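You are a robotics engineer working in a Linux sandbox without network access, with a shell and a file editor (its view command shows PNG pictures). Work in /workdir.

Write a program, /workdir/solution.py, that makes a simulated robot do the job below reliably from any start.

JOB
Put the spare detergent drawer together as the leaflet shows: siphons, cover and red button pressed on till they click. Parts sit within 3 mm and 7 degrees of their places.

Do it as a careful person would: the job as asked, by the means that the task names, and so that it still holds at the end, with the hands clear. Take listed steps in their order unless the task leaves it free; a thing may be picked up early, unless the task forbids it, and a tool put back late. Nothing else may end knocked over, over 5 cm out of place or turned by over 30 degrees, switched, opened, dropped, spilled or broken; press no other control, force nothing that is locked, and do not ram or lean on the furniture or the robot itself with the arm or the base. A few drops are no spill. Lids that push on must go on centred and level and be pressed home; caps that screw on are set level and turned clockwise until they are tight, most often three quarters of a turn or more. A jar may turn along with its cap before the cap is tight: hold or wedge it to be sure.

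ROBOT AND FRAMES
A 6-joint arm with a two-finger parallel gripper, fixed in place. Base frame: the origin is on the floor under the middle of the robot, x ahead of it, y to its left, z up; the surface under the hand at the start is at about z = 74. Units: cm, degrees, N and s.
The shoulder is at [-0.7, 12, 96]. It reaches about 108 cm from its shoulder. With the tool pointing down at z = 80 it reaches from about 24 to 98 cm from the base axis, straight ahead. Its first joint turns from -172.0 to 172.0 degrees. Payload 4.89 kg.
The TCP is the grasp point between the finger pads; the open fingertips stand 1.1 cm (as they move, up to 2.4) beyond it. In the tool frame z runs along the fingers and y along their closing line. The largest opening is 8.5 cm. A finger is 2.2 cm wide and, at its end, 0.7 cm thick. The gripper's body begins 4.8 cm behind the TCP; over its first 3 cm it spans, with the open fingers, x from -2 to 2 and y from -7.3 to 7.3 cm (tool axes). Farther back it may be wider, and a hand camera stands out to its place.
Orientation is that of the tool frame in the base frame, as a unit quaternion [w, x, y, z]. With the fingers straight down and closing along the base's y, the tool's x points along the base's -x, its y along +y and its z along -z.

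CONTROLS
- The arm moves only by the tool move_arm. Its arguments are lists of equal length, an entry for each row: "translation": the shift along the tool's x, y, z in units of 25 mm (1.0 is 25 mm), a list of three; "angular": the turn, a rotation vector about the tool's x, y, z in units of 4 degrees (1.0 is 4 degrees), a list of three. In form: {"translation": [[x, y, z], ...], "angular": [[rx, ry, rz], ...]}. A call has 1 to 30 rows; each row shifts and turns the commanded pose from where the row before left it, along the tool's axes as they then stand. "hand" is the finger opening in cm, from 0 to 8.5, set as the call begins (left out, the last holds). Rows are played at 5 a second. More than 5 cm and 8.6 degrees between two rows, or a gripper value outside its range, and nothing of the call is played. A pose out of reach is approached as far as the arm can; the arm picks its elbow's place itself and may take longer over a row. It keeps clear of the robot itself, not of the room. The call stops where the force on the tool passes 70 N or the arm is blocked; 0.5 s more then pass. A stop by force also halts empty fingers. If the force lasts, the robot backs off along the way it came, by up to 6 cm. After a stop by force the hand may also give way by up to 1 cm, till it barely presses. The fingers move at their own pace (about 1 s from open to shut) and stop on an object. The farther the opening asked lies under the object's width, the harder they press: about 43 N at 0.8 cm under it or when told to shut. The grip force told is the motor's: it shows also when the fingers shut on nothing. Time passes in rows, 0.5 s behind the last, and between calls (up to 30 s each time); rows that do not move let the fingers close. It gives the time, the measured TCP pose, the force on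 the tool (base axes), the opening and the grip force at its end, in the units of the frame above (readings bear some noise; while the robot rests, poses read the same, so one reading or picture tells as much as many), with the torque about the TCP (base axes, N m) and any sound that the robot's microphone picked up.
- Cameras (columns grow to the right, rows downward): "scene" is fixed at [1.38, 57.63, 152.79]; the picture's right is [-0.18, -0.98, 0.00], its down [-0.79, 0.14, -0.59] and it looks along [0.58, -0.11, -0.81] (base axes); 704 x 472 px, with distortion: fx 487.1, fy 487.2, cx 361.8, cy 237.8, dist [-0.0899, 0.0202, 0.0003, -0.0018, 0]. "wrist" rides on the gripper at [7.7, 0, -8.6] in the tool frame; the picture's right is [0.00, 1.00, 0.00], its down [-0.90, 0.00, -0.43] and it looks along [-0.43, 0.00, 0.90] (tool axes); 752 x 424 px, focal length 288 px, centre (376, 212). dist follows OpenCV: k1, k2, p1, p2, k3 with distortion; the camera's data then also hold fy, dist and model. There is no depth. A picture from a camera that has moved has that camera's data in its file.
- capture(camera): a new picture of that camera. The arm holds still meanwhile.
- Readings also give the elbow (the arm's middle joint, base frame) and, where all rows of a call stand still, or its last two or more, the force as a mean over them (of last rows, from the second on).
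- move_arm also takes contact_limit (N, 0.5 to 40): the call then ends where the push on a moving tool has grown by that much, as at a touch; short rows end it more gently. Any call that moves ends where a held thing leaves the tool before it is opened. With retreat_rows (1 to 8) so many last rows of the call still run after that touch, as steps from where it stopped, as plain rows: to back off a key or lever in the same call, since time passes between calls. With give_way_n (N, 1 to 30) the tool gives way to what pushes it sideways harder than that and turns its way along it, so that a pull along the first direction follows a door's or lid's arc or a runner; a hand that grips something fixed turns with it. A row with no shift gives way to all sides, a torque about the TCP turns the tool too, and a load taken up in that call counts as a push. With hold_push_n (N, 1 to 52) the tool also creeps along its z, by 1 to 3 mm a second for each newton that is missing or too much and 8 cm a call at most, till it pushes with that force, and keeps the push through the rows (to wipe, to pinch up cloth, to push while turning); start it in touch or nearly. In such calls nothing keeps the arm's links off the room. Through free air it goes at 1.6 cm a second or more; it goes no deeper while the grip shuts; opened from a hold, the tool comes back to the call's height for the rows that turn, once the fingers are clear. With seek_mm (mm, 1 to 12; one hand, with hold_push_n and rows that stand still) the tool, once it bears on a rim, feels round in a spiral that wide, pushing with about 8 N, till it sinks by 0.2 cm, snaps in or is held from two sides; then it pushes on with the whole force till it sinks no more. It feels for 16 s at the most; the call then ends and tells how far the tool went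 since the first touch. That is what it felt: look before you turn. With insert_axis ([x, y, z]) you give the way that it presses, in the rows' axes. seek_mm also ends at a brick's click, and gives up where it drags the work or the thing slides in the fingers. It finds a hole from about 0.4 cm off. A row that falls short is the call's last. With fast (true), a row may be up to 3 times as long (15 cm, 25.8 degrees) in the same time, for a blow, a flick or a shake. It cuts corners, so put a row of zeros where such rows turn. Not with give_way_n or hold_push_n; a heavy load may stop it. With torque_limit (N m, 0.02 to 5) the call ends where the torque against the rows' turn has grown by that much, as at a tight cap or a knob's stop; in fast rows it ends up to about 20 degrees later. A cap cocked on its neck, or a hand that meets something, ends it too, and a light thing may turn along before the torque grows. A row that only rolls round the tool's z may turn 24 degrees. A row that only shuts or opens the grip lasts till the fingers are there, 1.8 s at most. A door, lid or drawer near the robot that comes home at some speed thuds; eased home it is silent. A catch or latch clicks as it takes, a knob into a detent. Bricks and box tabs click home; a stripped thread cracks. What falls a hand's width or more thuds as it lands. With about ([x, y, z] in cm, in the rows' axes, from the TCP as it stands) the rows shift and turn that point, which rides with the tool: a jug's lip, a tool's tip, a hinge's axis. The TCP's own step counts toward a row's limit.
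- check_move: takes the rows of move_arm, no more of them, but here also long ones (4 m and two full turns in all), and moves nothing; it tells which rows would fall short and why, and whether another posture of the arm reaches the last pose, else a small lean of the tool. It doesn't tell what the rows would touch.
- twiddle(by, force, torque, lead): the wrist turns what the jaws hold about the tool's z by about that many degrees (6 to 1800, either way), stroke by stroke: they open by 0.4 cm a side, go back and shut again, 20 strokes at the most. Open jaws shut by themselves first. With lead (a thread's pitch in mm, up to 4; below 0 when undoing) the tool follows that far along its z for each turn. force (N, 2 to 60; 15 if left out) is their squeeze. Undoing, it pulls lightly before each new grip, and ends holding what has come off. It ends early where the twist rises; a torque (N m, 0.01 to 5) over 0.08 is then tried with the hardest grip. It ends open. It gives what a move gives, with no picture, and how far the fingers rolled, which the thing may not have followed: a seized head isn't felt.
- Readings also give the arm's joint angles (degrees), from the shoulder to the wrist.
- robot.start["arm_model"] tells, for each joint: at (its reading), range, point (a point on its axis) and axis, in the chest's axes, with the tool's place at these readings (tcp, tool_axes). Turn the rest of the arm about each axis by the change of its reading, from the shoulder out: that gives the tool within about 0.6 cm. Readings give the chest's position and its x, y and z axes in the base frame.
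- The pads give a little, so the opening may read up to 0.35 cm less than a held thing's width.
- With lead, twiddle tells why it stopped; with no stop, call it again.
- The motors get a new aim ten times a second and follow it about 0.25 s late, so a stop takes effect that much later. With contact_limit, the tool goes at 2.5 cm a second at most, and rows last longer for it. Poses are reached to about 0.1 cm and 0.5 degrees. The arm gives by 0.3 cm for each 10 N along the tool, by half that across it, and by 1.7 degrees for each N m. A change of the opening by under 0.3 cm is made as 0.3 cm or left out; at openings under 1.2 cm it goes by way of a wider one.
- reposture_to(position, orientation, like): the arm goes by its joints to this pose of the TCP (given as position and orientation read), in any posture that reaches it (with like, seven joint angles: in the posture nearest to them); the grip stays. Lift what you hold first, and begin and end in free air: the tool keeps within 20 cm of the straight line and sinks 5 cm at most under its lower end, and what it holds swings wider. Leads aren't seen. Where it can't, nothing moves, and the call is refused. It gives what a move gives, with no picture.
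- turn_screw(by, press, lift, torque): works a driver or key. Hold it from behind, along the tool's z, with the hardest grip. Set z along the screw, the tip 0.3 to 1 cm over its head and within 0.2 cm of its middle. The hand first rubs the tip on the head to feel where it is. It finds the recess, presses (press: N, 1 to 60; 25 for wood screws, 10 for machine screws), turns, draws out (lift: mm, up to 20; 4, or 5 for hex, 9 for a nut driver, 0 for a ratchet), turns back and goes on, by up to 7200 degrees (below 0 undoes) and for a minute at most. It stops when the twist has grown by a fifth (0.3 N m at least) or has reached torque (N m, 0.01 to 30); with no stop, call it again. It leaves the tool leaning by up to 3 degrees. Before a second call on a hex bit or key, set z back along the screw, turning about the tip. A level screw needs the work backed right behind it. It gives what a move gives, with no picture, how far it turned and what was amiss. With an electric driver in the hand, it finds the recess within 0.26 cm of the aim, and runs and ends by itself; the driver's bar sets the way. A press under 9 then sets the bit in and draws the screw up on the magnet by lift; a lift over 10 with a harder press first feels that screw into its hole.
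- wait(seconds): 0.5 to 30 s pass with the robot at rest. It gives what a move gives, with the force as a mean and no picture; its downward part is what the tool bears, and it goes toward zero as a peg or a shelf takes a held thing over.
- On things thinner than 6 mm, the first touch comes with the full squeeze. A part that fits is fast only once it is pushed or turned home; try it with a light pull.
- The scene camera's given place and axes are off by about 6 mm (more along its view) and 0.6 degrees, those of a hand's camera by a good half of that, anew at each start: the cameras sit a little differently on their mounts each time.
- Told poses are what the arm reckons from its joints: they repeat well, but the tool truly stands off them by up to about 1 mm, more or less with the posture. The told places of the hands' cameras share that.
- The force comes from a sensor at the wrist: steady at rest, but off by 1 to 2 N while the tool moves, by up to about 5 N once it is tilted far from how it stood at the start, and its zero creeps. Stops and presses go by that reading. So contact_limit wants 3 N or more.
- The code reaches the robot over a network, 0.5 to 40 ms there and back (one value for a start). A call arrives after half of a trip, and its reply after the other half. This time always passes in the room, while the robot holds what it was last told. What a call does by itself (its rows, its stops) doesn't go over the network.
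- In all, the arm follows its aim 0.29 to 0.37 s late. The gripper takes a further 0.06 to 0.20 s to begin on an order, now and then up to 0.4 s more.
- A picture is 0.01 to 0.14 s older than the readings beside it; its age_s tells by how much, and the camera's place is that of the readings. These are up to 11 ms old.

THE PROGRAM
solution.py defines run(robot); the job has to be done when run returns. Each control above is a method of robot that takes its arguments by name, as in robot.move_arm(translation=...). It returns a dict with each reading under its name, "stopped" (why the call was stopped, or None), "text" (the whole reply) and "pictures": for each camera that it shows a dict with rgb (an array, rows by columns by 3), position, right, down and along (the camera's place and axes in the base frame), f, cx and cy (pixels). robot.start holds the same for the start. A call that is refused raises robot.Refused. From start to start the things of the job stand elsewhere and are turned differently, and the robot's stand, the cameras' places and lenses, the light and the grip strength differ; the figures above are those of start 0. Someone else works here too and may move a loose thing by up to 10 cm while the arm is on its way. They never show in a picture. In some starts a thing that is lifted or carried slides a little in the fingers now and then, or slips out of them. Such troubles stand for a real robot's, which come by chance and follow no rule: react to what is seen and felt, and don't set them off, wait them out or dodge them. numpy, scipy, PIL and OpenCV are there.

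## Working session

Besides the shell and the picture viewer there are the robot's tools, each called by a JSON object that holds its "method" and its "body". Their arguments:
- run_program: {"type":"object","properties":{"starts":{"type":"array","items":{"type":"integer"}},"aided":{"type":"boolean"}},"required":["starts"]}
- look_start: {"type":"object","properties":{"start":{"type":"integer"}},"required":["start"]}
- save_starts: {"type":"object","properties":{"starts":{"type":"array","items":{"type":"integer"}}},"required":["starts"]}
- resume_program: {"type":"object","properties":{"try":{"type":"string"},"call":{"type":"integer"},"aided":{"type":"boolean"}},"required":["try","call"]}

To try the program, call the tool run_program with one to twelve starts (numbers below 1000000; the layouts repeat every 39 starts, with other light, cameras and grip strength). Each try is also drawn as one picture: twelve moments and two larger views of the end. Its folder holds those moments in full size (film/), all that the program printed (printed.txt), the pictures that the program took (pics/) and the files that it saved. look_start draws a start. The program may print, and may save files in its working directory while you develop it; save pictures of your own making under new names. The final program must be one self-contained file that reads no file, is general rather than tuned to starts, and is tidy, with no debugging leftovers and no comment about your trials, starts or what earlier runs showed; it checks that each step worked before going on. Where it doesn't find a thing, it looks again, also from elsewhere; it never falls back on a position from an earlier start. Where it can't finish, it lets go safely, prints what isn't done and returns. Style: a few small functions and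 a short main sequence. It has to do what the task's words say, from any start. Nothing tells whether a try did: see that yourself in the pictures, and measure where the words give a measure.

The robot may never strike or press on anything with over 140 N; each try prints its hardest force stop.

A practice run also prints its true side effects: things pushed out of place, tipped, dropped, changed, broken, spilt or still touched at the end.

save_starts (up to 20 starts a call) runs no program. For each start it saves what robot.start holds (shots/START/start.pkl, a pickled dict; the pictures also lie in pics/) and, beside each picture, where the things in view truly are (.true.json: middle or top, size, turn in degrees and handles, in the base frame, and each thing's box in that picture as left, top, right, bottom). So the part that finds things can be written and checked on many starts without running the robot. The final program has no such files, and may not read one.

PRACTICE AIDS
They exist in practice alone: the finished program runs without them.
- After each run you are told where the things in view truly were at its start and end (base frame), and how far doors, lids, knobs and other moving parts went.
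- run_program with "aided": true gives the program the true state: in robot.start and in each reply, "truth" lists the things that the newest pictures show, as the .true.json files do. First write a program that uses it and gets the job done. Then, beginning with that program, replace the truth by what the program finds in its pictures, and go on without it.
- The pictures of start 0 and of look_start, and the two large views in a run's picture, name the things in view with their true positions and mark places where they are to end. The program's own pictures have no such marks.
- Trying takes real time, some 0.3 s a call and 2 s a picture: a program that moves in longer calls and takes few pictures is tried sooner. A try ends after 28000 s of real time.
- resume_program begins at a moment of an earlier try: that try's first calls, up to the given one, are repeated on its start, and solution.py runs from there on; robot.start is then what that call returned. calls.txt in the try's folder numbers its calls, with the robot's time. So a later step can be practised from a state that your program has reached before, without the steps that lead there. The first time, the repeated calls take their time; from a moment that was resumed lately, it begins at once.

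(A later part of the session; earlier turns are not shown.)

```bash
cd /workdir; cat src/10_geom.py src/15_models.py src/20_view.py
```

```text
import functools
import itertools
import re
from collections import namedtuple

import cv2
import numpy as np
from scipy.optimize import least_squares
from scipy.spatial.transform import Rotation

X, Y, Z = np.eye(3)


# ---------------------------------------------------------------- geometry

def unit(v):
    v = np.asarray(v, float)
    return v / np.maximum(np.linalg.norm(v, axis=-1, keepdims=True), 1e-12)


def frame(rot=np.eye(3), pos=(0, 0, 0)):
    out = np.eye(4)
    out[:3, :3], out[:3, 3] = rot, pos
    return out


def shift(x=0.0, y=0.0, z=0.0):
    return frame(pos=(x, y, z))


def turn(axis, degrees):
    return frame(Rotation.from_rotvec(unit(axis) * np.radians(degrees)).as_matrix())


def inv(pose):
    return frame(pose[:3, :3].T, -pose[:3, :3].T @ pose[:3, 3])


def apply(pose, points):
    return np.asarray(points, float) @ pose[:3, :3].T + pose[:3, 3]


def rotvec(pose):
    return Rotation.from_matrix(pose[:3, :3]).as_rotvec()


def from_twist(twist):
    return frame(Rotation.from_rotvec(twist[3:]).as_matrix(), twist[:3])


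def to_twist(pose):
    return np.r_[pose[:3, 3], rotvec(pose)]


def adjoint(pose):
    """The matrix that takes a twist from a pose's own frame to the frame that the pose is given in."""
    rot = pose[:3, :3]
    return np.block([[rot, np.cross(np.eye(3), pose[:3, 3]) @ rot], [0 * rot, rot]])


def apart(a, b):
    """Distance in cm and angle in degrees between two poses."""
    twist = to_twist(inv(a) @ b)
    return np.linalg.norm(twist[:3]), np.degrees(np.linalg.norm(twist[3:]))


def tilt(pose):
    """The angle in degrees between a pose's z axis and straight up."""
    return np.degrees(np.arccos(np.clip(pose[2, 2], -1, 1)))


def spread(cm, degrees):
    """Standard deviations of a twist."""
    return np.r_[np.broadcast_to(cm, 3), np.radians(np.broadcast_to(degrees, 3))]


class Shape:
    """A rigid body of boxes (x0, x1, y0, y1, z0, z1[, fillet]) and upright rods
    (x, y, radius, z0, z1), with bores (x, y, radius, z) and printed patches (flat boxes)."""

    def __init__(self, boxes=(), rods=(), bores=(), patches=(), step=0.25):
        self.boxes = np.array([b[:6] for b in boxes], float).reshape(-1, 3, 2)
        self.rods = np.array(rods, float).reshape(-1, 5)
        self.hulls = [np.array(list(itertools.product(*b))) for b in self.boxes]
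        self.hulls += [np.vstack([ring(x, y, r, z, 16) for z in ends]) for x, y, r, *ends in self.rods]
        self.corners = np.vstack(self.hulls)
        self.low, self.high = self.corners.min(0), self.corners.max(0)
        self.middle = (self.low + self.high) / 2
        rows = [e for b in boxes for e in box_edges(b, step) if self.is_ridge(*e)]
        for x, y, r, z0, z1 in self.rods:
            rims = rim_edges(x, y, r, z0, 1, -1, step) + rim_edges(x, y, r, z1, 1, 1, step)
            rows += [e for e in rims if self.is_ridge(*e)]
            rows += [((x, y, z), side * Z, 0 * Z, 0 * Z, r)
                     for side in (-1, 1) for z in np.arange(z0 + step / 2, z1, step)]
        for x, y, r, z in bores:
            rows += rim_edges(x, y, r, z, -1, 1, step)
        for patch in patches:
            rows += patch_edges(patch, step)
        self.at, self.along, self.face_a, self.face_b, self.fillet = map(np.array, zip(*rows))
        self.skin = self.at + self.fillet[:, None] * (self.face_a + self.face_b)

    def is_ridge(self, at, along, a, b, fillet):
        corner = at + fillet * (a + b)
        return (self.distance(corner + 0.02 * np.array([a + b, a - b, b - a])) > 0).all()

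    def near(self, points, margin):
        """Which points lie within a margin of the body's bounding box."""
        return ((points > self.low - margin) & (points < self.high + margin)).all(-1)

    def distance(self, points):
        """Signed distance of points from the body."""
        out = np.full(len(points), np.inf)
        for box in self.boxes:
            d = np.maximum(box[:, 0] - points, points - box[:, 1])
            out = np.minimum(out, np.linalg.norm(np.maximum(d, 0), axis=1) + np.minimum(d.max(1), 0))
        for x, y, r, z0, z1 in self.rods:
            d = np.c_[np.hypot(points[:, 0] - x, points[:, 1] - y) - r,
                      np.maximum(z0 - points[:, 2], points[:, 2] - z1)]
            out = np.minimum(out, np.linalg.norm(np.maximum(d, 0), axis=1) + np.minimum(d.max(1), 0))
        return out

    def hides(self, points, eye, grow=0.0):
        """Which points the body hides from the eye."""
        ray = points - eye
        ray = np.where(np.abs(ray) < 1e-9, 1e-9, ray)
        hidden = np.zeros(len(points), bool)
        for box in self.boxes:
            a, b = (box[:, 0] - grow - eye) / ray, (box[:, 1] + grow - eye) / ray
            near, far = np.minimum(a, b).max(1), np.maximum(a, b).min(1)
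            hidden |= (near < far) & (near < 1) & (far > 0)
        for x, y, r, z0, z1 in self.rods:
            off, flat = eye[:2] - (x, y), ray[:, :2]
            square = (flat ** 2).sum(1)
            mid = -(flat @ off) / square
            half = mid ** 2 - (off @ off - (r + grow) ** 2) / square
            half = np.sqrt(np.maximum(half, 0))
            a, b = (z0 - grow - eye[2]) / ray[:, 2], (z1 + grow - eye[2]) / ray[:, 2]
            near, far = np.maximum(mid - half, np.minimum(a, b)), np.minimum(mid + half, np.maximum(a, b))
            hidden |= (near < far) & (near < 1) & (far > 0)
        return hidden

    def edges(self, eye):
        """The edge points that the eye sees: place, direction, outward normal, whether
        the edge is an outline, and the sample's number."""
        to_eye = unit(eye - self.at)
        see_a, see_b = (self.face_a * to_eye).sum(1) > 0, (self.face_b * to_eye).sum(1) > 0
        mean = self.face_a + self.face_b
        round_side = ~mean.any(1)
        side = unit(np.cross(self.along, to_eye))
        side[(side * mean).sum(1) < 0] *= -1
        outline = (see_a != see_b) | round_side
        points = self.at + self.fillet[:, None] * np.where(outline[:, None], side, unit(mean))
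        lifted = self.at + self.fillet[:, None] * np.where(round_side[:, None], side, mean)
        lifted += 0.02 * np.where(round_side[:, None], side, mean)
        keep = np.flatnonzero(see_a | see_b | round_side)
        keep = keep[~self.hides(lifted[keep], eye)]
        return points[keep], self.along[keep], side[keep], outline[keep], keep


def ring(x, y, radius, z, count):
    angle = np.arange(count) * 2 * np.pi / count
    return np.c_[x + radius * np.cos(angle), y + radius * np.sin(angle), np.full(count, z)]


def marks(low, high, step):
    count = max(1, int((high - low) / step))
    return low + (np.arange(count) + 0.5) * (high - low) / count


def box_edges(box, step):
    span, fillet = np.reshape(box[:6], (3, 2)), box[6] if len(box) > 6 else 0.0
    axes = np.eye(3)
    for k, i, j in itertools.product(range(3), (0, 1), (0, 1)):
        m, n = (k + 1) % 3, (k + 2) % 3
        a, b = axes[m] * (2 * i - 1), axes[n] * (2 * j - 1)
        corner = axes[m] * span[m, i] + axes[n] * span[n, j] - fillet * (a + b)
        for s in marks(span[k, 0] + fillet, span[k, 1] - fillet, step):
            yield corner + s * axes[k], axes[k], a, b, fillet


def rim_edges(x, y, radius, z, outward, up, step):
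    spokes = ring(0, 0, 1, 0, max(12, int(2 * np.pi * radius / step)))
    return [((x, y, z) + radius * s, np.cross(Z, s), outward * s, up * Z, 0.0) for s in spokes]


def patch_edges(patch, step):
    span, normal = np.reshape(patch[:6], (3, 2)), np.asarray(patch[6], float)
    rows = []
    for k, m in itertools.permutations(np.flatnonzero(normal == 0)):
        for end, s in itertools.product(span[m], marks(*span[k], step)):
            at = span[:, 0].copy()
            at[k], at[m] = s, end
            rows.append((at, np.eye(3)[k], normal, normal, 0.0))
    return rows
# ---------------------------------------------------------------- models (cm)
# The tub's frame: x to its right, y to its back, z up from the board.

def mirrored(*boxes):
    """Each box together with its mirror image across x = 0."""
    return [b for box in boxes for b in (box, (-box[1], -box[0]) + box[2:])]


def open_box(half_x, half_y, height, wall, fillet=0.0):
    return mirrored((half_x - wall, half_x, -half_y, half_y, 0, height, fillet)) + [
        (-half_x, half_x, -half_y, wall - half_y, 0, height, fillet),
        (-half_x, half_x, half_y - wall, half_y, 0, height, fillet),
        (-half_x, half_x, -half_y, half_y, 0, 0.25)]


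TABLE_Z = 74.0
BOARD_THICKNESS = 1.1
RIM = 4.6
PIPES = {"green siphon": (3.035, 0.81), "blue siphon": (3.035, -5.31)}
TUB_WALLS = open_box(6.62, 8.53, RIM, 0.29) + [
    (-7.22, 7.22, -8.53, -8.24, 0, RIM), (-0.54, -0.245, -8.53, 8.53, 0, RIM),
    (-0.3, 6.4, 3.71, 4.01, 0, RIM), (-0.3, 6.4, -2.41, -2.11, 0, RIM),
    (-4.61, -2.21, 8.5, 11.02, 0, 2.99), (-3.89, -2.925, 9.35, 10.32, 2.99, 4.39)]
TUB_RIBS = [xs + ys + (0, RIM - 0.01) for xs in ((-6.4, -5.94), (-0.925, -0.5))
            for ys in ((4.215, 4.505), (3.52, 3.81), (-3.46, -3.17))]
TUB_RIBS += [xs + ys + (0, RIM - 0.01) for xs in ((-0.3, 0.15), (5.94, 6.4))
             for ys in ((6.32, 6.615), (5.63, 5.925))]
TUB = Shape(TUB_WALLS + TUB_RIBS, [xy + (0.5, 0.25, 3.1) for xy in PIPES.values()], step=0.35)
PIPE_MARKS = Shape(rods=[xy + (1.6, 0.2, 0.3) for xy in PIPES.values()], step=5)
BOARD = Shape([(-31, 31, -14.75, 12.25, -BOARD_THICKNESS, 0)], step=5)
RACKS = Shape([(-25.2, -15.2, -8.5, -7.9, 0, 1.2), (-25.2, -15.2, -11.1, -10.5, 0, 1.2),
               (-26.1, -22.9, 5.05, 5.67, 0, 1.1), (-26.1, -22.9, 6.05, 6.65, 0, 1.1),
               (23.4, 26.6, -8.5, -7.9, 0, 1.1), (23.4, 26.6, -7.5, -6.9, 0, 1.1),
               (-4.5, 2.5, 11.1, 12, 0, 1.2)] + mirrored((6.6, 8.2, -7, 7, 0, 1.2)), step=5)
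GRILLE_RACK = (25.0, -7.7, 3.0)
LEAFLET, LEAFLET_PLACE = Shape([(-30, 25, 0, 20, 0, 32)], step=50), shift(0, 14.5, -BOARD_THICKNESS) @ turn(X, -31)

SIPHON = Shape(rods=[(0, 0, 0.81, 0, 2.39), (0, 0, 1.01, 2.39, 3.88)], step=0.12)
TAB = (-1.6, 1.6, -0.61, 0.61, 4.6, 5.9, 0.15)
GRILLE = Shape([(-3.2, 3.2, -0.15, 0.15, 0, 4.6), TAB], step=0.2)
GATE = Shape([(-2.81, 2.81, -0.13, 0.13, 0, 4.6), TAB], step=0.2)
COVER = Shape([(-3.56, 3.56, -6.17, 6.17, 0.78, 1.0), (-2.19, 2.19, -0.6, 0.6, 1.0, 2.48, 0.12),
               (-3.2, 3.2, -5.9, 5.9, 0, 0.78)], bores=[(0, y, 1.55, 1.0) for y in (-3.3, 3.3)])
BUTTON = Shape([(-1, 1, -1, 1, 0, 2.4, 0.08)], step=0.1)
LEDGE = (-6.3, -1.0, 0, 0.37, 4.55, 4.87)
PANEL = Shape([(-7.8, 7.8, -1.6, 0, 0, 6.6, 0.2), LEDGE]
              + mirrored((7.3, 7.8, 0, 0.84, 1.4, 4.8), (6.7, 7.3, 0.47, 0.84, 1.4, 4.8)),
              patches=[(-4.07, 4.07, -1.6, -1.6, 1.0, 3.1, -Y), (-7.45, 7.45, -1.6, -1.6, 3.8, 6.06, -Y)])
INSERT = Shape(open_box(2.8, 2.3, 5.78, 0.28), step=0.2)

# The hand, in the tool's frame.
WIDE_OPEN = 8.5
PALM = (-2.2, 2.2, -4, 4, -9, -4.6)
DOWN = frame(np.diag([-1.0, 1, -1]))


def fingertip(gap):
    """How far the fingertips stand beyond the TCP at an opening."""
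    return np.sqrt(5.75 ** 2 - (gap / 2 - 0.57) ** 2) - 3.33


def finger_boxes(gap):
    inner, tip = gap / 2, fingertip(gap)
    boxes = [(-1.1, 1.1, inner, inner + 0.75, tip - 1.0, tip),
             (-1.1, 1.1, inner, inner + 1.1, tip - 2.2, tip - 1.0),
             (-1.1, 1.1, inner, inner + 1.5, tip - 3.8, tip - 2.2),
             (-1.5, 1.5, inner + 0.1, inner + 3.1, tip - 5.8, tip - 3.8),
             (-2.0, 2.0, 0.6 * inner, max(inner + 3.1, 6.4), -9.0, tip - 5.8)]
    return boxes + [b[:2] + (-b[3], -b[2]) + b[4:] for b in boxes]


def corners(box, grow=0.0):
    return np.array(list(itertools.product(*(np.reshape(box[:6], (3, 2)) + (-grow, grow)))))


@functools.cache
def hand_cloud(gap):
    """The hand as points with radii: the fingers' surfaces, the body, the camera and the wrist."""
    points = []
    for box, step in zip(finger_boxes(gap), itertools.cycle((0.38, 0.56, 0.76, 1.0, 1.4))):
        spans = np.reshape(box, (3, 2))
        full = np.array(list(itertools.product(*(np.linspace(a, b, int((b - a) / step) + 2) for a, b in spans))))
        skin = full[np.isclose(full[:, :, None], spans).any((1, 2))]
        points.append(np.c_[skin, np.full(len(skin), 0.3 * (step - 0.38))])
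    balls = [(0, 0, -7, 2.5), (0, 0, -11, 4.6), (0, 0, -15, 4.6), (0, 0, -19, 5), (0, 0, -24, 6), (4, 0, -10, 2.8)]
    return np.vstack(points + [balls, [(7.7, y, -9.9, 3.3) for y in (-1, 1)]])
# ---------------------------------------------------------------- pictures

# Ranges of hue (degrees), saturation and value, once the table top is made neutral.
TONES = {
    "red": ((-20, 14), (0.4, 2), (0.1, 2)),
    "yellow": ((39, 66), (0.5, 2), (0.08, 2)),
    "green": ((95, 150), (0.36, 2), (0.14, 2)),
    "teal": ((168, 198), (0.42, 2), (0.16, 2)),
    "pale blue": ((203, 226), (0.27, 0.62), (0.28, 2)),
    "blue": ((217, 248), (0.57, 2), (0.14, 2)),
    "mat": ((125, 205), (0.08, 0.4), (0.1, 0.45)),
    "pale": (None, (-1, 0.2), (0.42, 2)),
    "plastic": ((200, 285), (0.055, 0.38), (0.12, 2)),
}


class View:
    """An undistorted, white-balanced picture with the pose of its camera."""

    def __init__(self, picture, gain=None):
        rgb = np.asarray(picture["rgb"])
        self.f, self.centre = picture["f"], np.array([picture["cx"], picture["cy"]]) - 0.5
        if picture.get("dist") is not None:
            lens = np.array([[self.f, 0, self.centre[0]], [0, self.f, self.centre[1]], [0, 0, 1]])
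            rgb = cv2.undistort(rgb, lens, np.asarray(picture["dist"], float))
        self.gain = white_gain(rgb) if gain is None else gain
        self.rgb = cv2.GaussianBlur((rgb * self.gain).astype(np.float32), (0, 0), 0.6)
        axes = np.stack([picture[k] for k in ("right", "down", "along")], 1)
        self.pose = self.told = frame(Rotation.from_matrix(axes).as_matrix(), picture["position"])
        self.clear = np.ones(rgb.shape[:2], np.uint8)
        self.tool, self.fingers, self.tones = None, None, {}

    def ride(self, mount, fault, gap):
        """Note that the camera rides on the hand, by a fault off its told mount."""
        self.tool, self.pose = self.told @ inv(mount), self.told @ fault
        self.fingers = Shape(finger_boxes(gap), step=50)
        for box in finger_boxes(gap) + [PALM]:
            self.fill(self.clear, apply(self.tool, corners(box, 0.08)), 0)
        return self

    def fill(self, mask, points, value):
        outline = cv2.convexHull(np.round(8 * np.clip(self.project(points), -3e3, 3e3)).astype(np.int32))
        cv2.fillConvexPoly(mask, outline, value, shift=3)

    def silhouette(self, shape, pose):
        mask = np.zeros_like(self.clear)
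        for hull in shape.hulls:
            self.fill(mask, apply(pose, hull), 1)
        return mask

    def pixels(self, local):
        return self.centre + self.f * local[..., :2] / np.maximum(local[..., 2:], 0.5)

    def project(self, points):
        return self.pixels(apply(inv(self.pose), points))

    def on_plane(self, pixel, z):
        ray = self.pose[:3, :3] @ np.r_[(np.asarray(pixel) - self.centre) / self.f, 1]
        return self.pose[:3, 3] + ray * (z - self.pose[2, 3]) / min(ray[2], -1e-3)

    def inside(self, pixels, margin=4):
        return ((pixels >= margin) & (pixels < np.array(self.clear.shape[::-1]) - margin)).all(-1)

    def tone(self, name):
        """How much each pixel looks like a colour, from 0 to 1."""
        if name not in self.tones:
            smooth = cv2.GaussianBlur(self.rgb, (0, 0), 1.0 if name == "plastic" else 0.3)
            hue, saturation, value = cv2.split(cv2.cvtColor(smooth, cv2.COLOR_RGB2HSV))
            hues, saturations, values = TONES[name]
            like = within(saturation, saturations, 0.03) * within(value, values, 0.06)
            if hues:
                like *= within((hue - hues[0] + 30) % 360 + hues[0] - 30, hues, 6)
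            self.tones[name] = like.astype(np.float32)
        return self.tones[name]

    def plan(self, image, points):
        """An image of this view looked up at points in space; zero where they are out of sight."""
        pixels = self.project(points)
        seen = self.inside(pixels, 1) & (sample(self.clear, pixels) > 0)
        values = sample(image, pixels)
        return values * (seen if values.ndim == seen.ndim else seen[..., None])


def within(values, limits, softness):
    return np.clip(0.5 + np.minimum(values - limits[0], limits[1] - values) / softness, 0, 1)


def white_gain(rgb):
    """Gains that turn the pale table top, the commonest bright colour, into a light neutral grey."""
    flat = cv2.blur(rgb.astype(np.float32), (7, 7))[::4, ::4].reshape(-1, 3) + 1
    flat = flat[flat.min(1) >= 0.7 * np.percentile(flat.min(1), 90)]
    tint = np.log(flat[:, ::2] / flat[:, 1:2])
    trials = tint[::max(1, len(tint) // 100)]
    alike = np.linalg.norm(tint - trials[:, None], axis=2) < 0.02
    return 0.68 / np.median(flat[alike[alike.sum(1).argmax()]], axis=0)


def sample(image, pixels):
    pixels = pixels.astype(np.float32)
    return cv2.remap(image, pixels[..., 0], pixels[..., 1], cv2.INTER_LINEAR, borderMode=cv2.BORDER_REPLICATE)


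def grid(centre, half_x, half_y, step):
    """Points of a level grid about a pose's origin, in that pose's x and y."""
    xs, ys = np.meshgrid(np.arange(-half_x, half_x + 1e-6, step), np.arange(-half_y, half_y + 1e-6, step))
    return apply(centre, np.stack([xs, ys, 0 * xs], -1))
```

```bash
cd /workdir; cat src/22_fit.py src/24_parts.py
```

```text
# ---------------------------------------------------------------- fitting models to edges

class Body:
    """A shape with its looks: the tone within its outline, and its typical edge contrast."""

    def __init__(self, shape, filling=None, contrast=0.05, bright_top=False):
        self.shape, self.filling, self.contrast, self.bright_top = shape, filling, contrast, bright_top


class Trace:
    """The strength of a picture's edges across each visible edge of a posed body."""

    def __init__(self, view, body, pose, reach, screens=()):
        local = inv(view.pose) @ pose
        points, along, outward, outline, numbers = body.shape.edges(inv(local)[:3, 3])
        seen = apply(local, points)
        pixels = view.pixels(seen)
        tangent = view.pixels(apply(local, points + 0.01 * along)) - pixels
        keep = view.inside(pixels) & (seen[:, 2] > 3)
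        keep &= np.linalg.norm(tangent, axis=1) * seen[:, 2] > 0.0025 * view.f
        for shape, where in list(screens) + ([(view.fingers, view.tool)] if view.fingers else []):
            eye = apply(inv(where), view.pose[:3, 3])
            keep &= ~shape.hides(apply(inv(where) @ pose, points), eye, 0.05 * (shape is view.fingers))
        points, outward, outline, numbers, seen, pixels, tangent = (
            a[keep] for a in (points, outward, outline, numbers, seen, pixels, unit(tangent)))
        normal = tangent[:, ::-1] * (-1, 1)

        def side_of(direction):
            moved = view.pixels(apply(local, points + 0.01 * direction)) - pixels
            return np.where((moved * normal).sum(1) < 0, -1, 1)[:, None]

        normal = normal * side_of(outward)
        pull = view.f / seen[:, 2:] * np.c_[normal, -(normal * seen[:, :2]).sum(1) / seen[:, 2]]
        own = pull @ local[:3, :3]
        self.by_body = np.c_[own, np.cross(points, own)]
        self.reach, self.outline, self.contrast = reach, outline, body.contrast
        offsets = np.arange(-np.ceil(reach) - 1.5, np.ceil(reach) + 1.6, 0.5)
        self.offsets = offsets[1:-1]
        self.strength = np.zeros((len(points), len(self.offsets)))
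        if not len(points):
            return
        across = pixels[:, None] + offsets[:, None] * normal[:, None]
        profile = sum(sample(view.rgb, across + k * tangent[:, None]) for k in (-1.3, 0, 1.3)) / 3
        slope = profile[:, 2:] - profile[:, :-2]
        self.strength = np.linalg.norm(slope, axis=2)
        if body.filling:
            inner = [sample(view.tone(body.filling), across[:, 1:-1] - k * normal[:, None]) for k in (1.5, 2.5)]
            self.strength *= 0.15 + 0.85 * np.maximum(*inner)
        if body.bright_top:
            a, b = body.shape.face_a[numbers], body.shape.face_b[numbers]
            top = np.maximum(a[:, 2], b[:, 2]) > 0.7
            falling = -side_of(a + b - Z) * slope.sum(2) / np.sqrt(3)
            self.strength[top] = np.maximum(falling[top], 0)

    def saturated(self, strength):
        return strength ** 2 / (strength ** 2 + self.contrast ** 2)

    def nearest(self):
        """The offset of the likeliest edge at each sample, in pixels, and its weight."""
        s, rows = self.strength, np.arange(len(self.strength))
        peaks = (s[:, 1:-1] >= s[:, :-2]) & (s[:, 1:-1] > s[:, 2:])
        merit = peaks * np.sqrt(s[:, 1:-1]) * np.exp(-0.5 * (self.offsets[1:-1] / (0.6 * self.reach)) ** 2)
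        best = merit.argmax(1) + 1
        before, peak, after = s[rows, best - 1], s[rows, best], s[rows, best + 1]
        offset = self.offsets[best] + np.clip(0.25 * (before - after) / np.minimum(before - 2 * peak + after, -1e-9),
                                              -0.25, 0.25)
        weight = (merit.max(1) > 0) * self.saturated(peak) * np.where(self.outline, 1, 0.6)
        return offset, weight / (1 + (offset / (0.3 * self.reach)) ** 2)


def sweep(traces, jacobian):
    """The twist, in standard deviations, that lays the model's edges on the most picture edges."""
    merit = np.vstack([t.saturated(t.strength) for t in traces]).astype(np.float32)
    if len(merit) < 8:
        return np.zeros(6)
    rng = np.random.default_rng(0)
    some = rng.permutation(len(merit))[:350]
    jacobian, merit, offsets = jacobian[some], merit[some], traces[0].offsets
    rows, centres = np.arange(len(merit)), np.zeros((1, 6))
    for width, blur in ((1, 3.5), (0.4, 2.5), (0.15, 1.5)):
        smooth = cv2.GaussianBlur(merit, (0, 1), blur)
        twists = centres[rng.integers(len(centres), size=900)] + width * rng.standard_normal((900, 6))
        twists[:len(centres)] = centres
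        columns = np.clip(np.round(2 * (twists @ jacobian.T - offsets[0])).astype(int), 0, len(offsets) - 1)
        score = smooth[rows, columns].mean(1) - 0.002 * (twists ** 2).sum(1)
        centres = twists[np.argsort(-score)[:12]]
    return centres[0]


def fit(body, guess, views, sigma, screens=(), search=0, reaches=(4, 3, 2, 1.5, 1.5), pivot=None):
    """Refine a pose on the pictures. sigma is how far the guess may be off, as a twist about a pivot
    (level axes at the body's middle if none is given); search is how many pixels to look round first.
    Returns the pose and the share of the visible edges that the pictures confirm."""
    pivot = shift(*apply(guess, body.shape.middle)) if pivot is None else pivot
    hinge, pose, traces = inv(guess) @ pivot, guess, []

    def trace_all(reach):
        found = [Trace(view, body, pose, reach, screens) for view in views]
        return found, np.vstack([t.by_body for t in found]) @ adjoint(hinge) * sigma

    if search:
        pose = pose @ hinge @ from_twist(sigma * sweep(*trace_all(search))) @ inv(hinge)
    for reach in reaches:
        traces, jacobian = trace_all(reach)
        if len(jacobian) < 8:
            return pose, 0.0
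        offset, weight = map(np.concatenate, zip(*(t.nearest() for t in traces)))
        weight = weight / max(1, weight.sum() / 400) / 0.8 ** 2
        strayed = to_twist(inv(pivot) @ pose @ hinge) / sigma
        step = np.linalg.solve(jacobian.T @ (jacobian * weight[:, None]) + np.eye(6),
                               jacobian.T @ (weight * offset) - strayed)
        pose = pose @ hinge @ from_twist(sigma * step) @ inv(hinge)
    return pose, support(traces)


def support(traces):
    hits = [np.where(t.outline, 1, 0.5) * np.array([t.saturated(t.strength[:, np.abs(t.offsets) < 0.6].max(1))
                                                    * (np.abs(t.nearest()[0]) < 1), np.ones(len(t.outline))])
            for t in traces if len(t.outline)]
    found, total = np.hstack(hits).sum(1) if hits else (0, 0)
    return found / (total + 4)


def level(shift_cm, lift_cm, yaw, lean):
    """Standard deviations of a twist for a thing that stands on level ground."""
    return spread((shift_cm, shift_cm, lift_cm), (lean, lean, yaw))


TUB_BODY = Body(TUB, bright_top=True)


def rough_tub(views):
    """Where the dark work board lies among the pale table, as a pose of the tub, or None."""
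    centre = views[0].on_plane(views[0].centre, TABLE_Z + BOARD_THICKNESS)
    points = grid(frame(pos=centre), 100, 100, 1.0)
    plan = sum(v.plan(v.tone("mat") - v.tone("pale"), points) for v in views).astype(np.float32)
    mats = sum(v.plan(v.tone("mat"), points) for v in views).astype(np.float32)
    best = (0, None)
    for yaw in range(0, 180, 2):
        x, y, _ = np.abs(np.moveaxis(grid(turn(Z, -yaw), 40, 40, 1.0), -1, 0))
        board = ((x < 31) & (y < 13.5) & (x > 7)).astype(np.float32)
        border = ((x < 35) & (y < 17.5) & ((x > 31) | (y > 13.5))).astype(np.float32)
        score = cv2.matchTemplate(plan, board - 1.5 * border, cv2.TM_CCORR)
        score *= cv2.matchTemplate(mats, board, cv2.TM_CCORR) > 0.25 * board.sum()
        _, value, _, (col, row) = cv2.minMaxLoc(score)
        if value > best[0]:
            best = (value, frame(pos=points[row + 40, col + 40]) @ turn(Z, yaw))
    return best[1]


def find_tub(views):
    """The tub's pose from an overview, or None. The board's two ways round are both tried."""
    board = rough_tub(views)
    if board is None:
        return None
    tries = []
    for yaw in (0, 180):
        guess = board @ turn(Z, yaw) @ shift(y=1.25)
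        tries.append(fit(TUB_BODY, guess, views, level(0.8, 0.5, 1.5, 0.3), search=14))
    pose, share = max(tries, key=lambda t: t[1])
    return pose if share > 0.25 else None


def calibrate(views, tub, fault, height_error):
    """The tub's pose, the hand camera's true place on its mount, and how many of the views agreed.
    height_error is how far the tub's given height may be off."""
    placed = []
    for view in views:
        view.pose = view.told @ fault
        pose, share = fit(TUB_BODY, tub, [view], spread(0.5, 0.7), search=14)
        placed.append(inv(view.pose) @ pose if share > 0.3 else None)
    pairs = [(view.told, seen) for view, seen in zip(views, placed) if seen is not None]
    to_rim = shift(z=RIM)

    def misfit(x):
        where, camera = tub @ from_twist(x[:6]), from_twist(x[6:])
        errors = [to_twist(inv(where @ to_rim) @ told @ camera @ seen @ to_rim) / spread(0.03, (0.2, 0.2, 0.06))
                  for told, seen in pairs]
        return np.r_[np.ravel(errors), x[6:] / spread(0.35, 0.4), where[:2, 2] / np.radians(0.05), x[2] / height_error]

    answer = least_squares(misfit, np.r_[np.zeros(6), to_twist(fault)], loss="soft_l1", f_scale=2)
    return tub @ from_twist(answer.x[:6]), from_twist(answer.x[6:]), len(pairs)
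# ---------------------------------------------------------------- the parts

UPRIGHT, INVERTED = np.eye(4), turn(X, 180)
ON_FACE, ON_BACK = turn(X, 90), turn(X, -90)
ON_ENDS = [turn(Y, 90), turn(Y, -90)]


# A place to hold a part: its middle, the closing line, the width, how far the fingertips may
# pass the middle (best first), and a cost for using it.
Grip = namedtuple("Grip", "middle axis width depths cost")


class Part(Body):
    """A part of the drawer.

    seat is its place in the tub, entry the height over the seat at which it is clear of the tub, and
    short how far over the seat the fingers may have to let it go. period is the turn about its upright axis after
    which it is the same; rests are the ways it may lie, and from the awkward ones it takes two moves to stand it up.
    It is pushed home at the point press; marks rates a pose by the print and holes in the pictures."""

    def __init__(self, name, shape, tone, seat, entry, period, rests, grips,
                 awkward=(INVERTED,), short=0.15, press=None, clicks=False, stands=True, marks=None):
        self.tone, self.tops_only = tone, shape is PANEL
        super().__init__(shape, None if self.tops_only else tone, 0.03 if self.tops_only else 0.05)
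        self.name, self.seat, self.entry, self.short, self.period = name, seat, entry, short, period
        self.rests, self.awkward, self.grips, self.clicks, self.stands = rests, awkward, grips, clicks, stands
        self.press = press or (0, 0, shape.high[2])
        self.marks = marks or (lambda pose, views: 0.0)
        self.radius = np.linalg.norm(shape.high - shape.middle)
        self.engaged = min(0.62 * entry, 1.8)
        self.twins = [turn(Z, yaw) for yaw in range(0, 360, period)]

    def rest_of(self, pose):
        """The way of lying that is nearest to a pose."""
        return max((rest @ twin for rest in self.rests for twin in self.twins), key=lambda r: r[2, :3] @ pose[2, :3])

    def attitudes(self):
        for rest in self.rests:
            for yaw in np.arange(0, self.period if abs(rest[2, 2]) > 0.9 else 360, 15):
                yield turn(Z, yaw) @ rest


def face_shades(pose, views, face, half):
    """The brightness over a patch of a part's face, from each view that sees the patch squarely enough."""
    points = grid(pose @ face, *half, min(half) / 8)
    for view in views:
        facing = unit(view.pose[:3, 3] - (pose @ face)[:3, 3]) @ (pose @ face)[:3, 2]
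        shade = view.plan(view.rgb.max(2), points)
        if facing > 0.25 and shade.min() > 0:
            yield shade / shade.mean(), facing


def hole_marks(pose, views, top, half):
    """Positive where the underside shows a dark hole, negative where the top shows one."""
    score = 0.0
    for face, sign in ((INVERTED, 1), (shift(z=top), -1)):
        for shade, facing in face_shades(pose, views, face, (half, half)):
            score += sign * facing * np.clip(1 - shade[5:-5, 5:-5].mean() - 0.06, -0.06, 0.15)
    return 2 * score


def button_marks(pose, views):
    ribs = sum(np.std(np.diff(shade.mean(1))) - np.std(np.diff(shade.mean(0)))
               for shade, _ in face_shades(pose, views, shift(z=BUTTON.high[2]), (0.65, 0.65)))
    return hole_marks(pose, views, BUTTON.high[2], 0.85) + np.clip(10 * ribs, -0.1, 0.1)


def panel_marks(pose, views):
    """Positive where the black band lies along the top of the panel's front and the ledge is on its back."""
    score = 0.0
    for face, sign in ((shift(0, -1.6, 3.3) @ ON_FACE, 1), (shift(0, 0, 3.3) @ ON_FACE @ turn(Y, 180), 0)):
        for shade, facing in face_shades(pose, views, face, (6.5, 2.5)):
            band = np.clip(shade[:5].mean() - shade[-5:].mean(), -0.6, 0.6)
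            score += facing * (band - 0.2 if sign else 0.2 - abs(band))
    behind = [view for view in views if apply(inv(pose), view.pose[:3, 3])[1] > 3]
    ledge = fit(LEDGE_BODY, pose, behind, spread(0.05, 0.2), reaches=(2, 1.5))[1] - 0.25 if behind else 0
    return np.clip(score, -0.2, 0.2) + 0.4 * ledge


def siphon(colour):
    grips = [Grip((0, 0, z), turn(Z, yaw)[:3, 0], width, (0.9, 0.65, 0.45), cost)
             for yaw in range(0, 180, 15) for z, width, cost in ((3.1, 2.0, 0), (1.0, 1.6, 2))]
    grips.append(Grip((0, 0, 1.94), Z, 3.88, (0.6, 0.3, 0.0), 1))
    return Part(f"{colour} siphon", SIPHON, colour, shift(*PIPES[f"{colour} siphon"], 0.45), 2.65, 15,
                [UPRIGHT, turn(X, 86), INVERTED], grips, clicks=True)


def slide(name, shape, tone, x, y):
    grips = [Grip((0, 0, 5.3), Y, 1.2, (0.7, 0.45), 0), Grip((0, 0, 5.3), X, 3.2, (0.7, 0.45, 0.3), 1)]
    return Part(name, shape, tone, shift(x, y, 0.3), 4.3, 180, [UPRIGHT, turn(X, 84)], grips, stands=False)


LEDGE_BODY = Body(Shape([LEDGE]), contrast=0.03)
GREEN_SIPHON, BLUE_SIPHON = siphon("green"), siphon("blue")
GREY_GRILLE = slide("grey grille", GRILLE, "plastic", 3.045, 6.122)
TEAL_GATE = slide("teal gate", GATE, "teal", -3.435, 4.012)
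BLUE_COVER = Part("siphon cover", COVER, "pale blue", shift(3.04, -2.255, 4.0), 0.6, 180, [UPRIGHT],
                  [Grip((0, 0, 1.9), Y, 1.2, (0.65, 0.45), 0), Grip((0, 0, 1.9), X, 4.38, (0.65, 0.45), 1)],
                  clicks=True)
RED_BUTTON = Part("red button", BUTTON, "red", shift(-3.407, 9.835, 3.0), 1.4, 180,
                  [UPRIGHT, ON_FACE, ON_ENDS[0], INVERTED],
                  [Grip((0, 0, 1.6), axis, 2.0, (0.8, 0.6, 0.4, 0.0), 0) for axis in (X, Y)]
                  + [Grip((0, 0, 1.2), Z, 2.4, (0.6, 0.3, 0.0), 1)],
                  clicks=True, marks=button_marks)
FRONT_PANEL = Part("front panel", PANEL, "plastic", shift(0, -8.62, 0.1), 4.7, 360,
                   [UPRIGHT, ON_FACE, ON_BACK, INVERTED] + ON_ENDS,
                   [Grip((x, -0.8, 5.8), Y, 1.6, (0.8, 0.5, 0.2, -0.1), abs(x) / 4) for x in (0, -3, 3)]
                   + [Grip((x, 0.55, 3.1), X, 1.1, (0.45, 0.3, 0.2), 0.5) for x in (-7.25, 7.25)]
                   + [Grip((x, -0.8, 3.3), Z, 6.6, (0.55, 0.3), abs(x) / 4) for x in (0, -3, 3)],
                   awkward=(INVERTED, ON_BACK), press=(0, -0.8, 6.6), marks=panel_marks)
GEL_INSERT = Part("yellow insert", INSERT, "yellow", shift(-3.435, -5.85, 0.3), 4.5, 180,
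                  [UPRIGHT, ON_FACE, ON_ENDS[0], INVERTED],
                  [Grip((0, 0, z), axis, width, (depth,), cost) for axis, width in ((X, 5.6), (Y, 4.6))
                   for z, depth, cost in ((5.1, 0.9, 0), (5.1, 0.5, 1.5), (2.9, 0, 1), (0.7, 0.9, 1))],
                  short=0.75, press=(0, 2.16, 5.78))
PARTS = [GREEN_SIPHON, BLUE_SIPHON, GREY_GRILLE, BLUE_COVER, TEAL_GATE, RED_BUTTON, FRONT_PANEL, GEL_INSERT]
```

```bash
cd /workdir; cat src/26_find.py src/30_arm.py
```

```text
# ---------------------------------------------------------------- finding parts

class Bench:
    """Where the tub and the parts are believed to be."""

    def __init__(self, tub):
        self.tub, self.poses = tub, {}

    def solids(self, but=None):
        return [(TUB, self.tub), (RACKS, self.tub)] + [
            (part.shape, pose) for part, pose in self.poses.items() if part is not but]

    @property
    def safe_height(self):
        """The height that clears whatever may stand on the board."""
        tops = [apply(pose, part.shape.corners)[:, 2].max() for part, pose in self.poses.items()]
        return max(tops + [self.tub[2, 3] + PANEL.high[2]]) + 1.2

    def ground(self, points, margin=0.0):
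        """The height of the board, taken wider by a margin, or else of the table under points."""
        local = apply(inv(self.tub), points)[..., :2]
        on_board = ((local > BOARD.low[:2] - margin) & (local < BOARD.high[:2] + margin)).all(-1)
        return self.tub[2, 3] - BOARD_THICKNESS * ~on_board

    def set_down(self, shape, attitude, place):
        """The pose in an attitude that has its middle over a place and stands on the ground there."""
        pose = frame(attitude[:3, :3], place - attitude[:3, :3] @ shape.middle)
        return shift(z=self.ground(place) - apply(pose, shape.corners)[:, 2].min()) @ pose

    def telling(self, view, part):
        """The pixels in which the part's tone can stand for nothing else."""
        mask = view.clear.copy()
        if part.tone in ("plastic", "green", "blue"):
            alike = [(TUB, self.tub)] if part.tone == "plastic" else [(PIPE_MARKS, self.tub)]
            alike += [(p.shape, pose) for p, pose in self.poses.items() if p is not part and part.tone == "plastic"]
            for shape, pose in alike:
                mask &= 1 - cv2.dilate(view.silhouette(shape, pose), np.ones((7, 7), np.uint8))
        return mask.astype(np.float32)

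    def sightings(self, part, views):
        """Places in front of the leaflet at which the pictures show the part's tone, best first."""
        points = grid(self.tub @ shift(0, -14, 0.5), 52, 30.5, 0.5)
        masks = [self.telling(view, part) for view in views]
        seen = sum(view.plan(mask, points) for view, mask in zip(views, masks))
        found = sum(view.plan(view.tone(part.tone) * mask, points) for view, mask in zip(views, masks))
        score = cv2.GaussianBlur((found / (seen + 0.3)).astype(np.float32), (0, 0), 0.8 * part.radius)
        places, least = [], max(0.06, 0.3 * score.max())
        while len(places) < 3 and score.max() > least:
            places.append(points[np.unravel_index(score.argmax(), score.shape)])
            score[np.linalg.norm(points - places[-1], axis=2) < part.radius + 2] = 0
        return places

    def headroom(self, shape, pose):
        """How far a posed shape floats over the ground; below zero it is sunk into it."""
        points = apply(pose, shape.skin)
        return np.min(points[:, 2] - self.ground(points, -0.25))

    def sights(self, part, views, place):
        sights = [Sight(view, view.tone(part.tone), self.telling(view, part), place, 1.3 * part.radius + 2,
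                        self.solids(but=part)) for view in views]
        return [sight for sight in sights if sight.area * sight.step ** 2 > 0.1 * part.radius ** 2]

    def rate(self, part, guess, sights):
        """Fit the part from a guess. Returns its pose and how well that is borne out, from 0 to about 1."""
        views = [sight.view for sight in sights]
        pose, share = fit(part, guess, views, level(0.25, 0.25, 4, 3), self.solids(but=part), search=8)
        room = self.headroom(part.shape, pose)
        return pose, np.sqrt(share * overlap(part, pose, sights)) - 0.15 * np.clip(abs(room - 0.05) - 0.15, 0, 0.6)

    def locate(self, part, views, place, hints=()):
        """The part's best pose near a place, and its merit. hints are poses worth a try."""
        sights = self.sights(part, views, place)
        if not sights:
            return None, 0.0
        guesses = [align(part, self.set_down(part.shape, attitude, place), sights, self)
                   for attitude in part.attitudes()]
        distinct = []
        for guess in sorted(guesses, key=lambda pose: -overlap(part, pose, sights))[:30]:
            if len(distinct) < len(part.rests) * 2 and all(apart(guess, other)[1] > 40 for other in distinct):
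                distinct.append(guess)
        tried = [self.rate(part, polish(part, guess, sights), sights) for guess in distinct]
        tried += [self.rate(part, hint, sights) for hint in hints]
        views = [sight.view for sight in sights]
        return max(tried, key=lambda t: t[1] + part.marks(t[0], views) - 0.04 * (t[0][2, 2] < -0.7))

    def shown(self, part, views):
        """Whether the pictures show the part where it is believed to be."""
        sights = self.sights(part, views, apply(self.poses[part], part.shape.middle))
        return bool(sights) and overlap(part, self.poses[part], sights) > 0.45

    def levelled(self, part, pose, views):
        """The pose made exact where the part plainly lies flat; a round part is rolled to its plain attitude."""
        about = shift(*part.shape.middle)
        if part.shape is SIPHON and 30 < tilt(pose) < 150:
            pose = pose @ turn(Z, -np.degrees(np.arctan2(pose[2, 0], pose[2, 1])))
        lean = np.cross(part.rest_of(pose)[2, :3], pose[2, :3])
        if np.linalg.norm(lean) * part.radius < 0.12:
            pose = pose @ about @ from_twist(np.r_[0, 0, 0, lean]) @ inv(about)
            pose = fit(part, pose, views, level(0.2, 0.2, 2, 0.02), self.solids(but=part), reaches=(2, 1.5))[0]
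        return pose

    def search(self, part, views, around=None):
        """The part's best pose in the pictures, or only close around a place, and how well they bear it out."""
        found = [self.locate(part, views, place) for place in self.sightings(part, views)
                 if around is None or np.linalg.norm(place - around) < 12 + part.radius]
        return max(found, key=lambda f: f[1], default=(None, 0.0))

    def seat(self, part, like):
        """The part's place in the tub, turned the way that is nearest to a pose."""
        return min((self.tub @ part.seat @ twin for twin in part.twins), key=lambda seat: apart(seat, like)[1])


class Sight:
    """A small picture of one tone round a place, as a camera aimed at that place would take it."""

    def __init__(self, view, tone, mask, place, radius, screens):
        self.view, self.eye, self.step = view, view.pose[:3, 3], radius / 40
        along = unit(place - self.eye)
        right = unit(np.cross(view.pose[:3, 1], along))
        self.axes, self.range = np.c_[right, np.cross(along, right), along], np.linalg.norm(place - self.eye)
        points = grid(frame(self.axes, place), radius, radius, self.step)
        self.open = view.plan(mask, points) > 0.99
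        self.tone = (view.plan(tone, points) * self.open).astype(np.float32)
        self.area = self.tone.sum()
        for shape, pose in screens:
            blank = self.open & (self.tone < 0.3)
            if self.area and blank.any() and shape.near(apply(inv(pose), place), radius + 8):
                nearer = points[blank] - 0.25 * radius * unit(points[blank] - self.eye)
                self.open[blank] = ~shape.hides(apply(inv(pose), nearer), apply(inv(pose), self.eye))

    def draw(self, shape, pose, tops_only=False):
        mask = np.zeros(self.open.shape, np.uint8)
        for hull in shape.hulls:
            points = apply(pose, hull)
            if tops_only:
                up = np.abs(pose[2, :3]).argmax()
                points = points[(hull[:, up] - hull[:, up].mean()) * pose[2, up] > 0]
            local = (points - self.eye) @ self.axes
            pixels = 8 * (40 + local[:, :2] / local[:, 2:] * self.range / self.step)
            cv2.fillConvexPoly(mask, cv2.convexHull(np.round(pixels).astype(np.int32)), 1, shift=3)
        return mask * self.open


def centroid(mask):
    moments = cv2.moments(mask.astype(np.float32))
    return np.array([moments["m10"], moments["m01"]]) / moments["m00"] if moments["m00"] > 1 else np.full(2, 40.0)


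def align(part, pose, sights, bench, rounds=3):
    """Shift a pose, near the ground, until its silhouettes are centred on the tone in all sights."""
    rows = np.vstack([sight.axes[:, :2].T for sight in sights] + [0.3 * Z])
    for _ in range(rounds):
        offsets = [s.step * (centroid(s.tone) - centroid(s.draw(part.shape, pose, part.tops_only))) for s in sights]
        drop = bench.set_down(part.shape, pose, apply(pose, part.shape.middle))[2, 3] - pose[2, 3]
        pose = shift(*np.linalg.lstsq(rows, np.r_[np.ravel(offsets), 0.3 * drop], rcond=None)[0]) @ pose
    return pose


def polish(part, pose, sights):
    """Turn and shift a pose in small steps for as long as the overlap grows."""
    best = overlap(part, pose, sights)
    for size in (1, 1, 0.5, 0.25):
        across = max(pose[:3, :3].T, key=lambda axis: abs(axis @ pose[:3, 0]) - abs(axis[2]))
        steps = [turn(axis, 7 * size) for axis in (Z, across, np.cross(Z, across))]
        for step in steps + [shift(*(0.4 * size * axis)) for axis in (X, Y, Z)]:
            for move in (step, inv(step)):
                about = shift(*apply(pose, part.shape.middle))
                moved = about @ move @ inv(about) @ pose
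                score = overlap(part, moved, sights)
                if score > best + 0.004:
                    pose, best = moved, score
    return pose


def overlap(part, pose, sights):
    """How well a posed part's silhouettes and its tone cover each other, from 0 to 1."""
    both = either = 0.0
    for sight in sights:
        whole = sight.draw(part.shape, pose)
        toned = sight.draw(part.shape, pose, True) if part.tops_only else whole
        both += (toned * sight.tone).sum()
        either += toned.sum() + sight.area - (whole * sight.tone).sum() + 1
    return both / either
# ---------------------------------------------------------------- arm

class Chain:
    """Forward and inverse kinematics from the arm model that the robot tells."""

    def __init__(self, start):
        model, chest = start["arm_model"], np.array(start["chest position"])
        self.rest, self.limits = np.array(model["at"], float), np.array(model["range"], float)
        self.points, self.axes = np.array(model["point"]) + chest, unit(model["axis"])
        self.crosses = [np.cross(np.eye(3), axis) for axis in self.axes]
        self.tool = frame(tool_pose(start)[:3, :3], np.array(model["tcp"]) + chest)

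    def forward(self, joints):
        """The tool's pose, and a point and the axis of each joint."""
        rot, pos, points, axes = np.eye(3), np.zeros(3), [], []
        for point, axis, k, angle in zip(self.points, self.axes, self.crosses, np.radians(joints - self.rest)):
            points.append(rot @ point + pos)
            axes.append(rot @ axis)
            rot = rot @ (np.eye(3) + np.sin(angle) * k + (1 - np.cos(angle)) * k @ k)
            pos = points[-1] - rot @ point
        return frame(rot, pos) @ self.tool, np.array(points), np.array(axes)

    def seed(self, pose):
        """The start's posture, swung towards the pose and with the wrist rolled to match it."""
        joints = self.rest.copy()
        goal, home = pose[:2, 3] - self.points[0, :2], self.tool[:2, 3] - self.points[0, :2]
        joints[0] += np.degrees(np.arctan2(home[0] * goal[1] - home[1] * goal[0], home @ goal))
        rest = inv(self.forward(joints)[0]) @ pose
        joints[6] += np.degrees(np.arctan2(rest[1, 0] - rest[0, 1], rest[0, 0] + rest[1, 1]))
        return joints

    def solve(self, pose):
        """Joint angles for a pose, or None if it is out of reach or too near a limit."""
        joints = self.seed(pose)
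        for _ in range(25):
            tool, points, axes = self.forward(joints)
            error = np.r_[pose[:3, 3] - tool[:3, 3], 30 * rotvec(pose @ inv(tool))]
            if np.abs(error).max() < 1e-3:
                joints[6] = (joints[6] + 180) % 360 - 180
                room = np.minimum(joints - self.limits[:, 0], self.limits[:, 1] - joints)
                return joints if (room >= (5, 5, -1, 12, 5, 5, 6)).all() and 20 < joints[5] < 160 else None
            jacobian = np.c_[np.cross(axes, tool[:3, 3] - points), 30 * axes].T
            step = np.linalg.solve(jacobian.T @ jacobian + 0.05 * np.eye(7), jacobian.T @ error)
            joints = joints + np.degrees(step) * min(1, 0.5 / max(np.abs(step).max(), 1e-9))
        return None


def tool_pose(reading):
    w, x, y, z = reading["orientation"]
    return frame(Rotation.from_quat([x, y, z, w]).as_matrix(), reading["position"])


def line(start, goal, step=3.0, swing=7.0):
    """Poses along the straight way to a goal, at most a step and a swing apart."""
    length, angle = apart(start, goal)
    count = max(1, int(np.ceil(max(length / step, angle / swing))))
    twist = to_twist(inv(start) @ goal)
    return [start @ from_twist(twist * k / count) for k in range(1, count + 1)]


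def rows_along(start, poses):
    steps = np.array([to_twist(inv(a) @ b) for a, b in zip([start] + poses, poses)])
    return (steps[:, :3] / 2.5).tolist(), (np.degrees(steps[:, 3:]) / 4).tolist()


class Trouble(Exception):
    """A step went wrong in a way that calls for a fresh look and another try."""


class Arm:
    """The robot's controls, in poses."""

    def __init__(self, robot):
        self.robot, self.reading, self.chain = robot, robot.start, Chain(robot.start)
        first = View(robot.start["pictures"]["wrist"])
        self.mount, self.fault, self.gain = inv(self.pose) @ first.told, np.eye(4), None
        self.clicked = False

    @property
    def pose(self):
        return tool_pose(self.reading)

    @property
    def gap(self):
        return self.reading["finger_gap"]

    def play(self, poses, **options):
        """Run through poses. Returns why the arm stopped early, or None."""
        shifts, turns = rows_along(self.pose, poses)
        for k in range(0, len(shifts), 30):
            self.reading = self.robot.move_arm(translation=shifts[k:k + 30], angular=turns[k:k + 30], **options)
            self.clicked |= bool(re.search(r"heard:.*(snap|click)", self.reading["text"]))
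            if self.reading["stopped"]:
                break
        return self.reading["stopped"]

    def move(self, poses, **options):
        """Run through poses and come to rest, where nothing should be in the way."""
        reason = self.play(poses + poses[-1:], **options)
        if reason:
            raise Trouble(reason)

    def slide(self, way, step=2.0, **options):
        """Shift the hand without turning it. Returns why it stopped early, or None."""
        return self.play(line(self.pose, shift(*way) @ self.pose, step), **options)

    def align(self, goal):
        """Go to a pose close by. The arm ignores very small steps, so the way leads over a detour."""
        start = self.pose
        if apart(start, goal)[1] > 0.3:
            self.move([shift(z=0.3) @ goal @ turn(Z, 1.5), shift(z=0.3) @ goal @ turn(Z, 1.5), goal])
        else:
            goal = frame(start[:3, :3], goal[:3, 3])
            self.move([shift(z=0.3) @ goal, shift(z=0.3) @ goal, goal])

    def swing(self, start, goal):
        """Poses along a straight line, with the hand turning the way that its joints allow."""
        joints, target = np.array(self.reading["joint angles"]), self.chain.solve(goal)
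        if target is None:
            raise Trouble("a pose is out of reach")
        count = int(max(apart(start, goal)[0] / 3, np.abs(target - joints).sum() / 12, 1)) + 1
        error = rotvec(inv(self.chain.forward(joints)[0]) @ start)
        return [frame((self.chain.forward(joints + s * (target - joints))[0]
                       @ from_twist(np.r_[0, 0, 0, (1 - s) * error]))[:3, :3],
                      start[:3, 3] + s * (goal[:3, 3] - start[:3, 3])) for s in np.linspace(0, 1, count + 1)[1:]]

    def push(self, force, rows=5, **options):
        """Bear straight down with a force."""
        self.play([self.pose] * rows, hold_push_n=force, **options)

    def seek(self):
        """Feel round for the opening on whose rim the held part stands, and sink into it."""
        self.push(10, seek_mm=4, insert_axis=(-self.pose[2, :3]).tolist())

    def set_gap(self, gap):
        self.play([self.pose], hand=float(np.clip(gap, 0, WIDE_OPEN)))

    def look(self):
        view = View(self.robot.capture(camera="wrist")["pictures"]["wrist"], self.gain)
        return view.ride(self.mount, self.fault, self.gap)

    def viewpoint(self, target, heading, lean, distance):
        """The tool pose that aims the hand's camera at a point, leaning from the vertical."""
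        camera = frame(pos=target) @ turn(Z, heading) @ turn(Y, -lean) @ DOWN @ turn(Z, 90) @ shift(z=-distance)
        return camera @ inv(self.mount)
```

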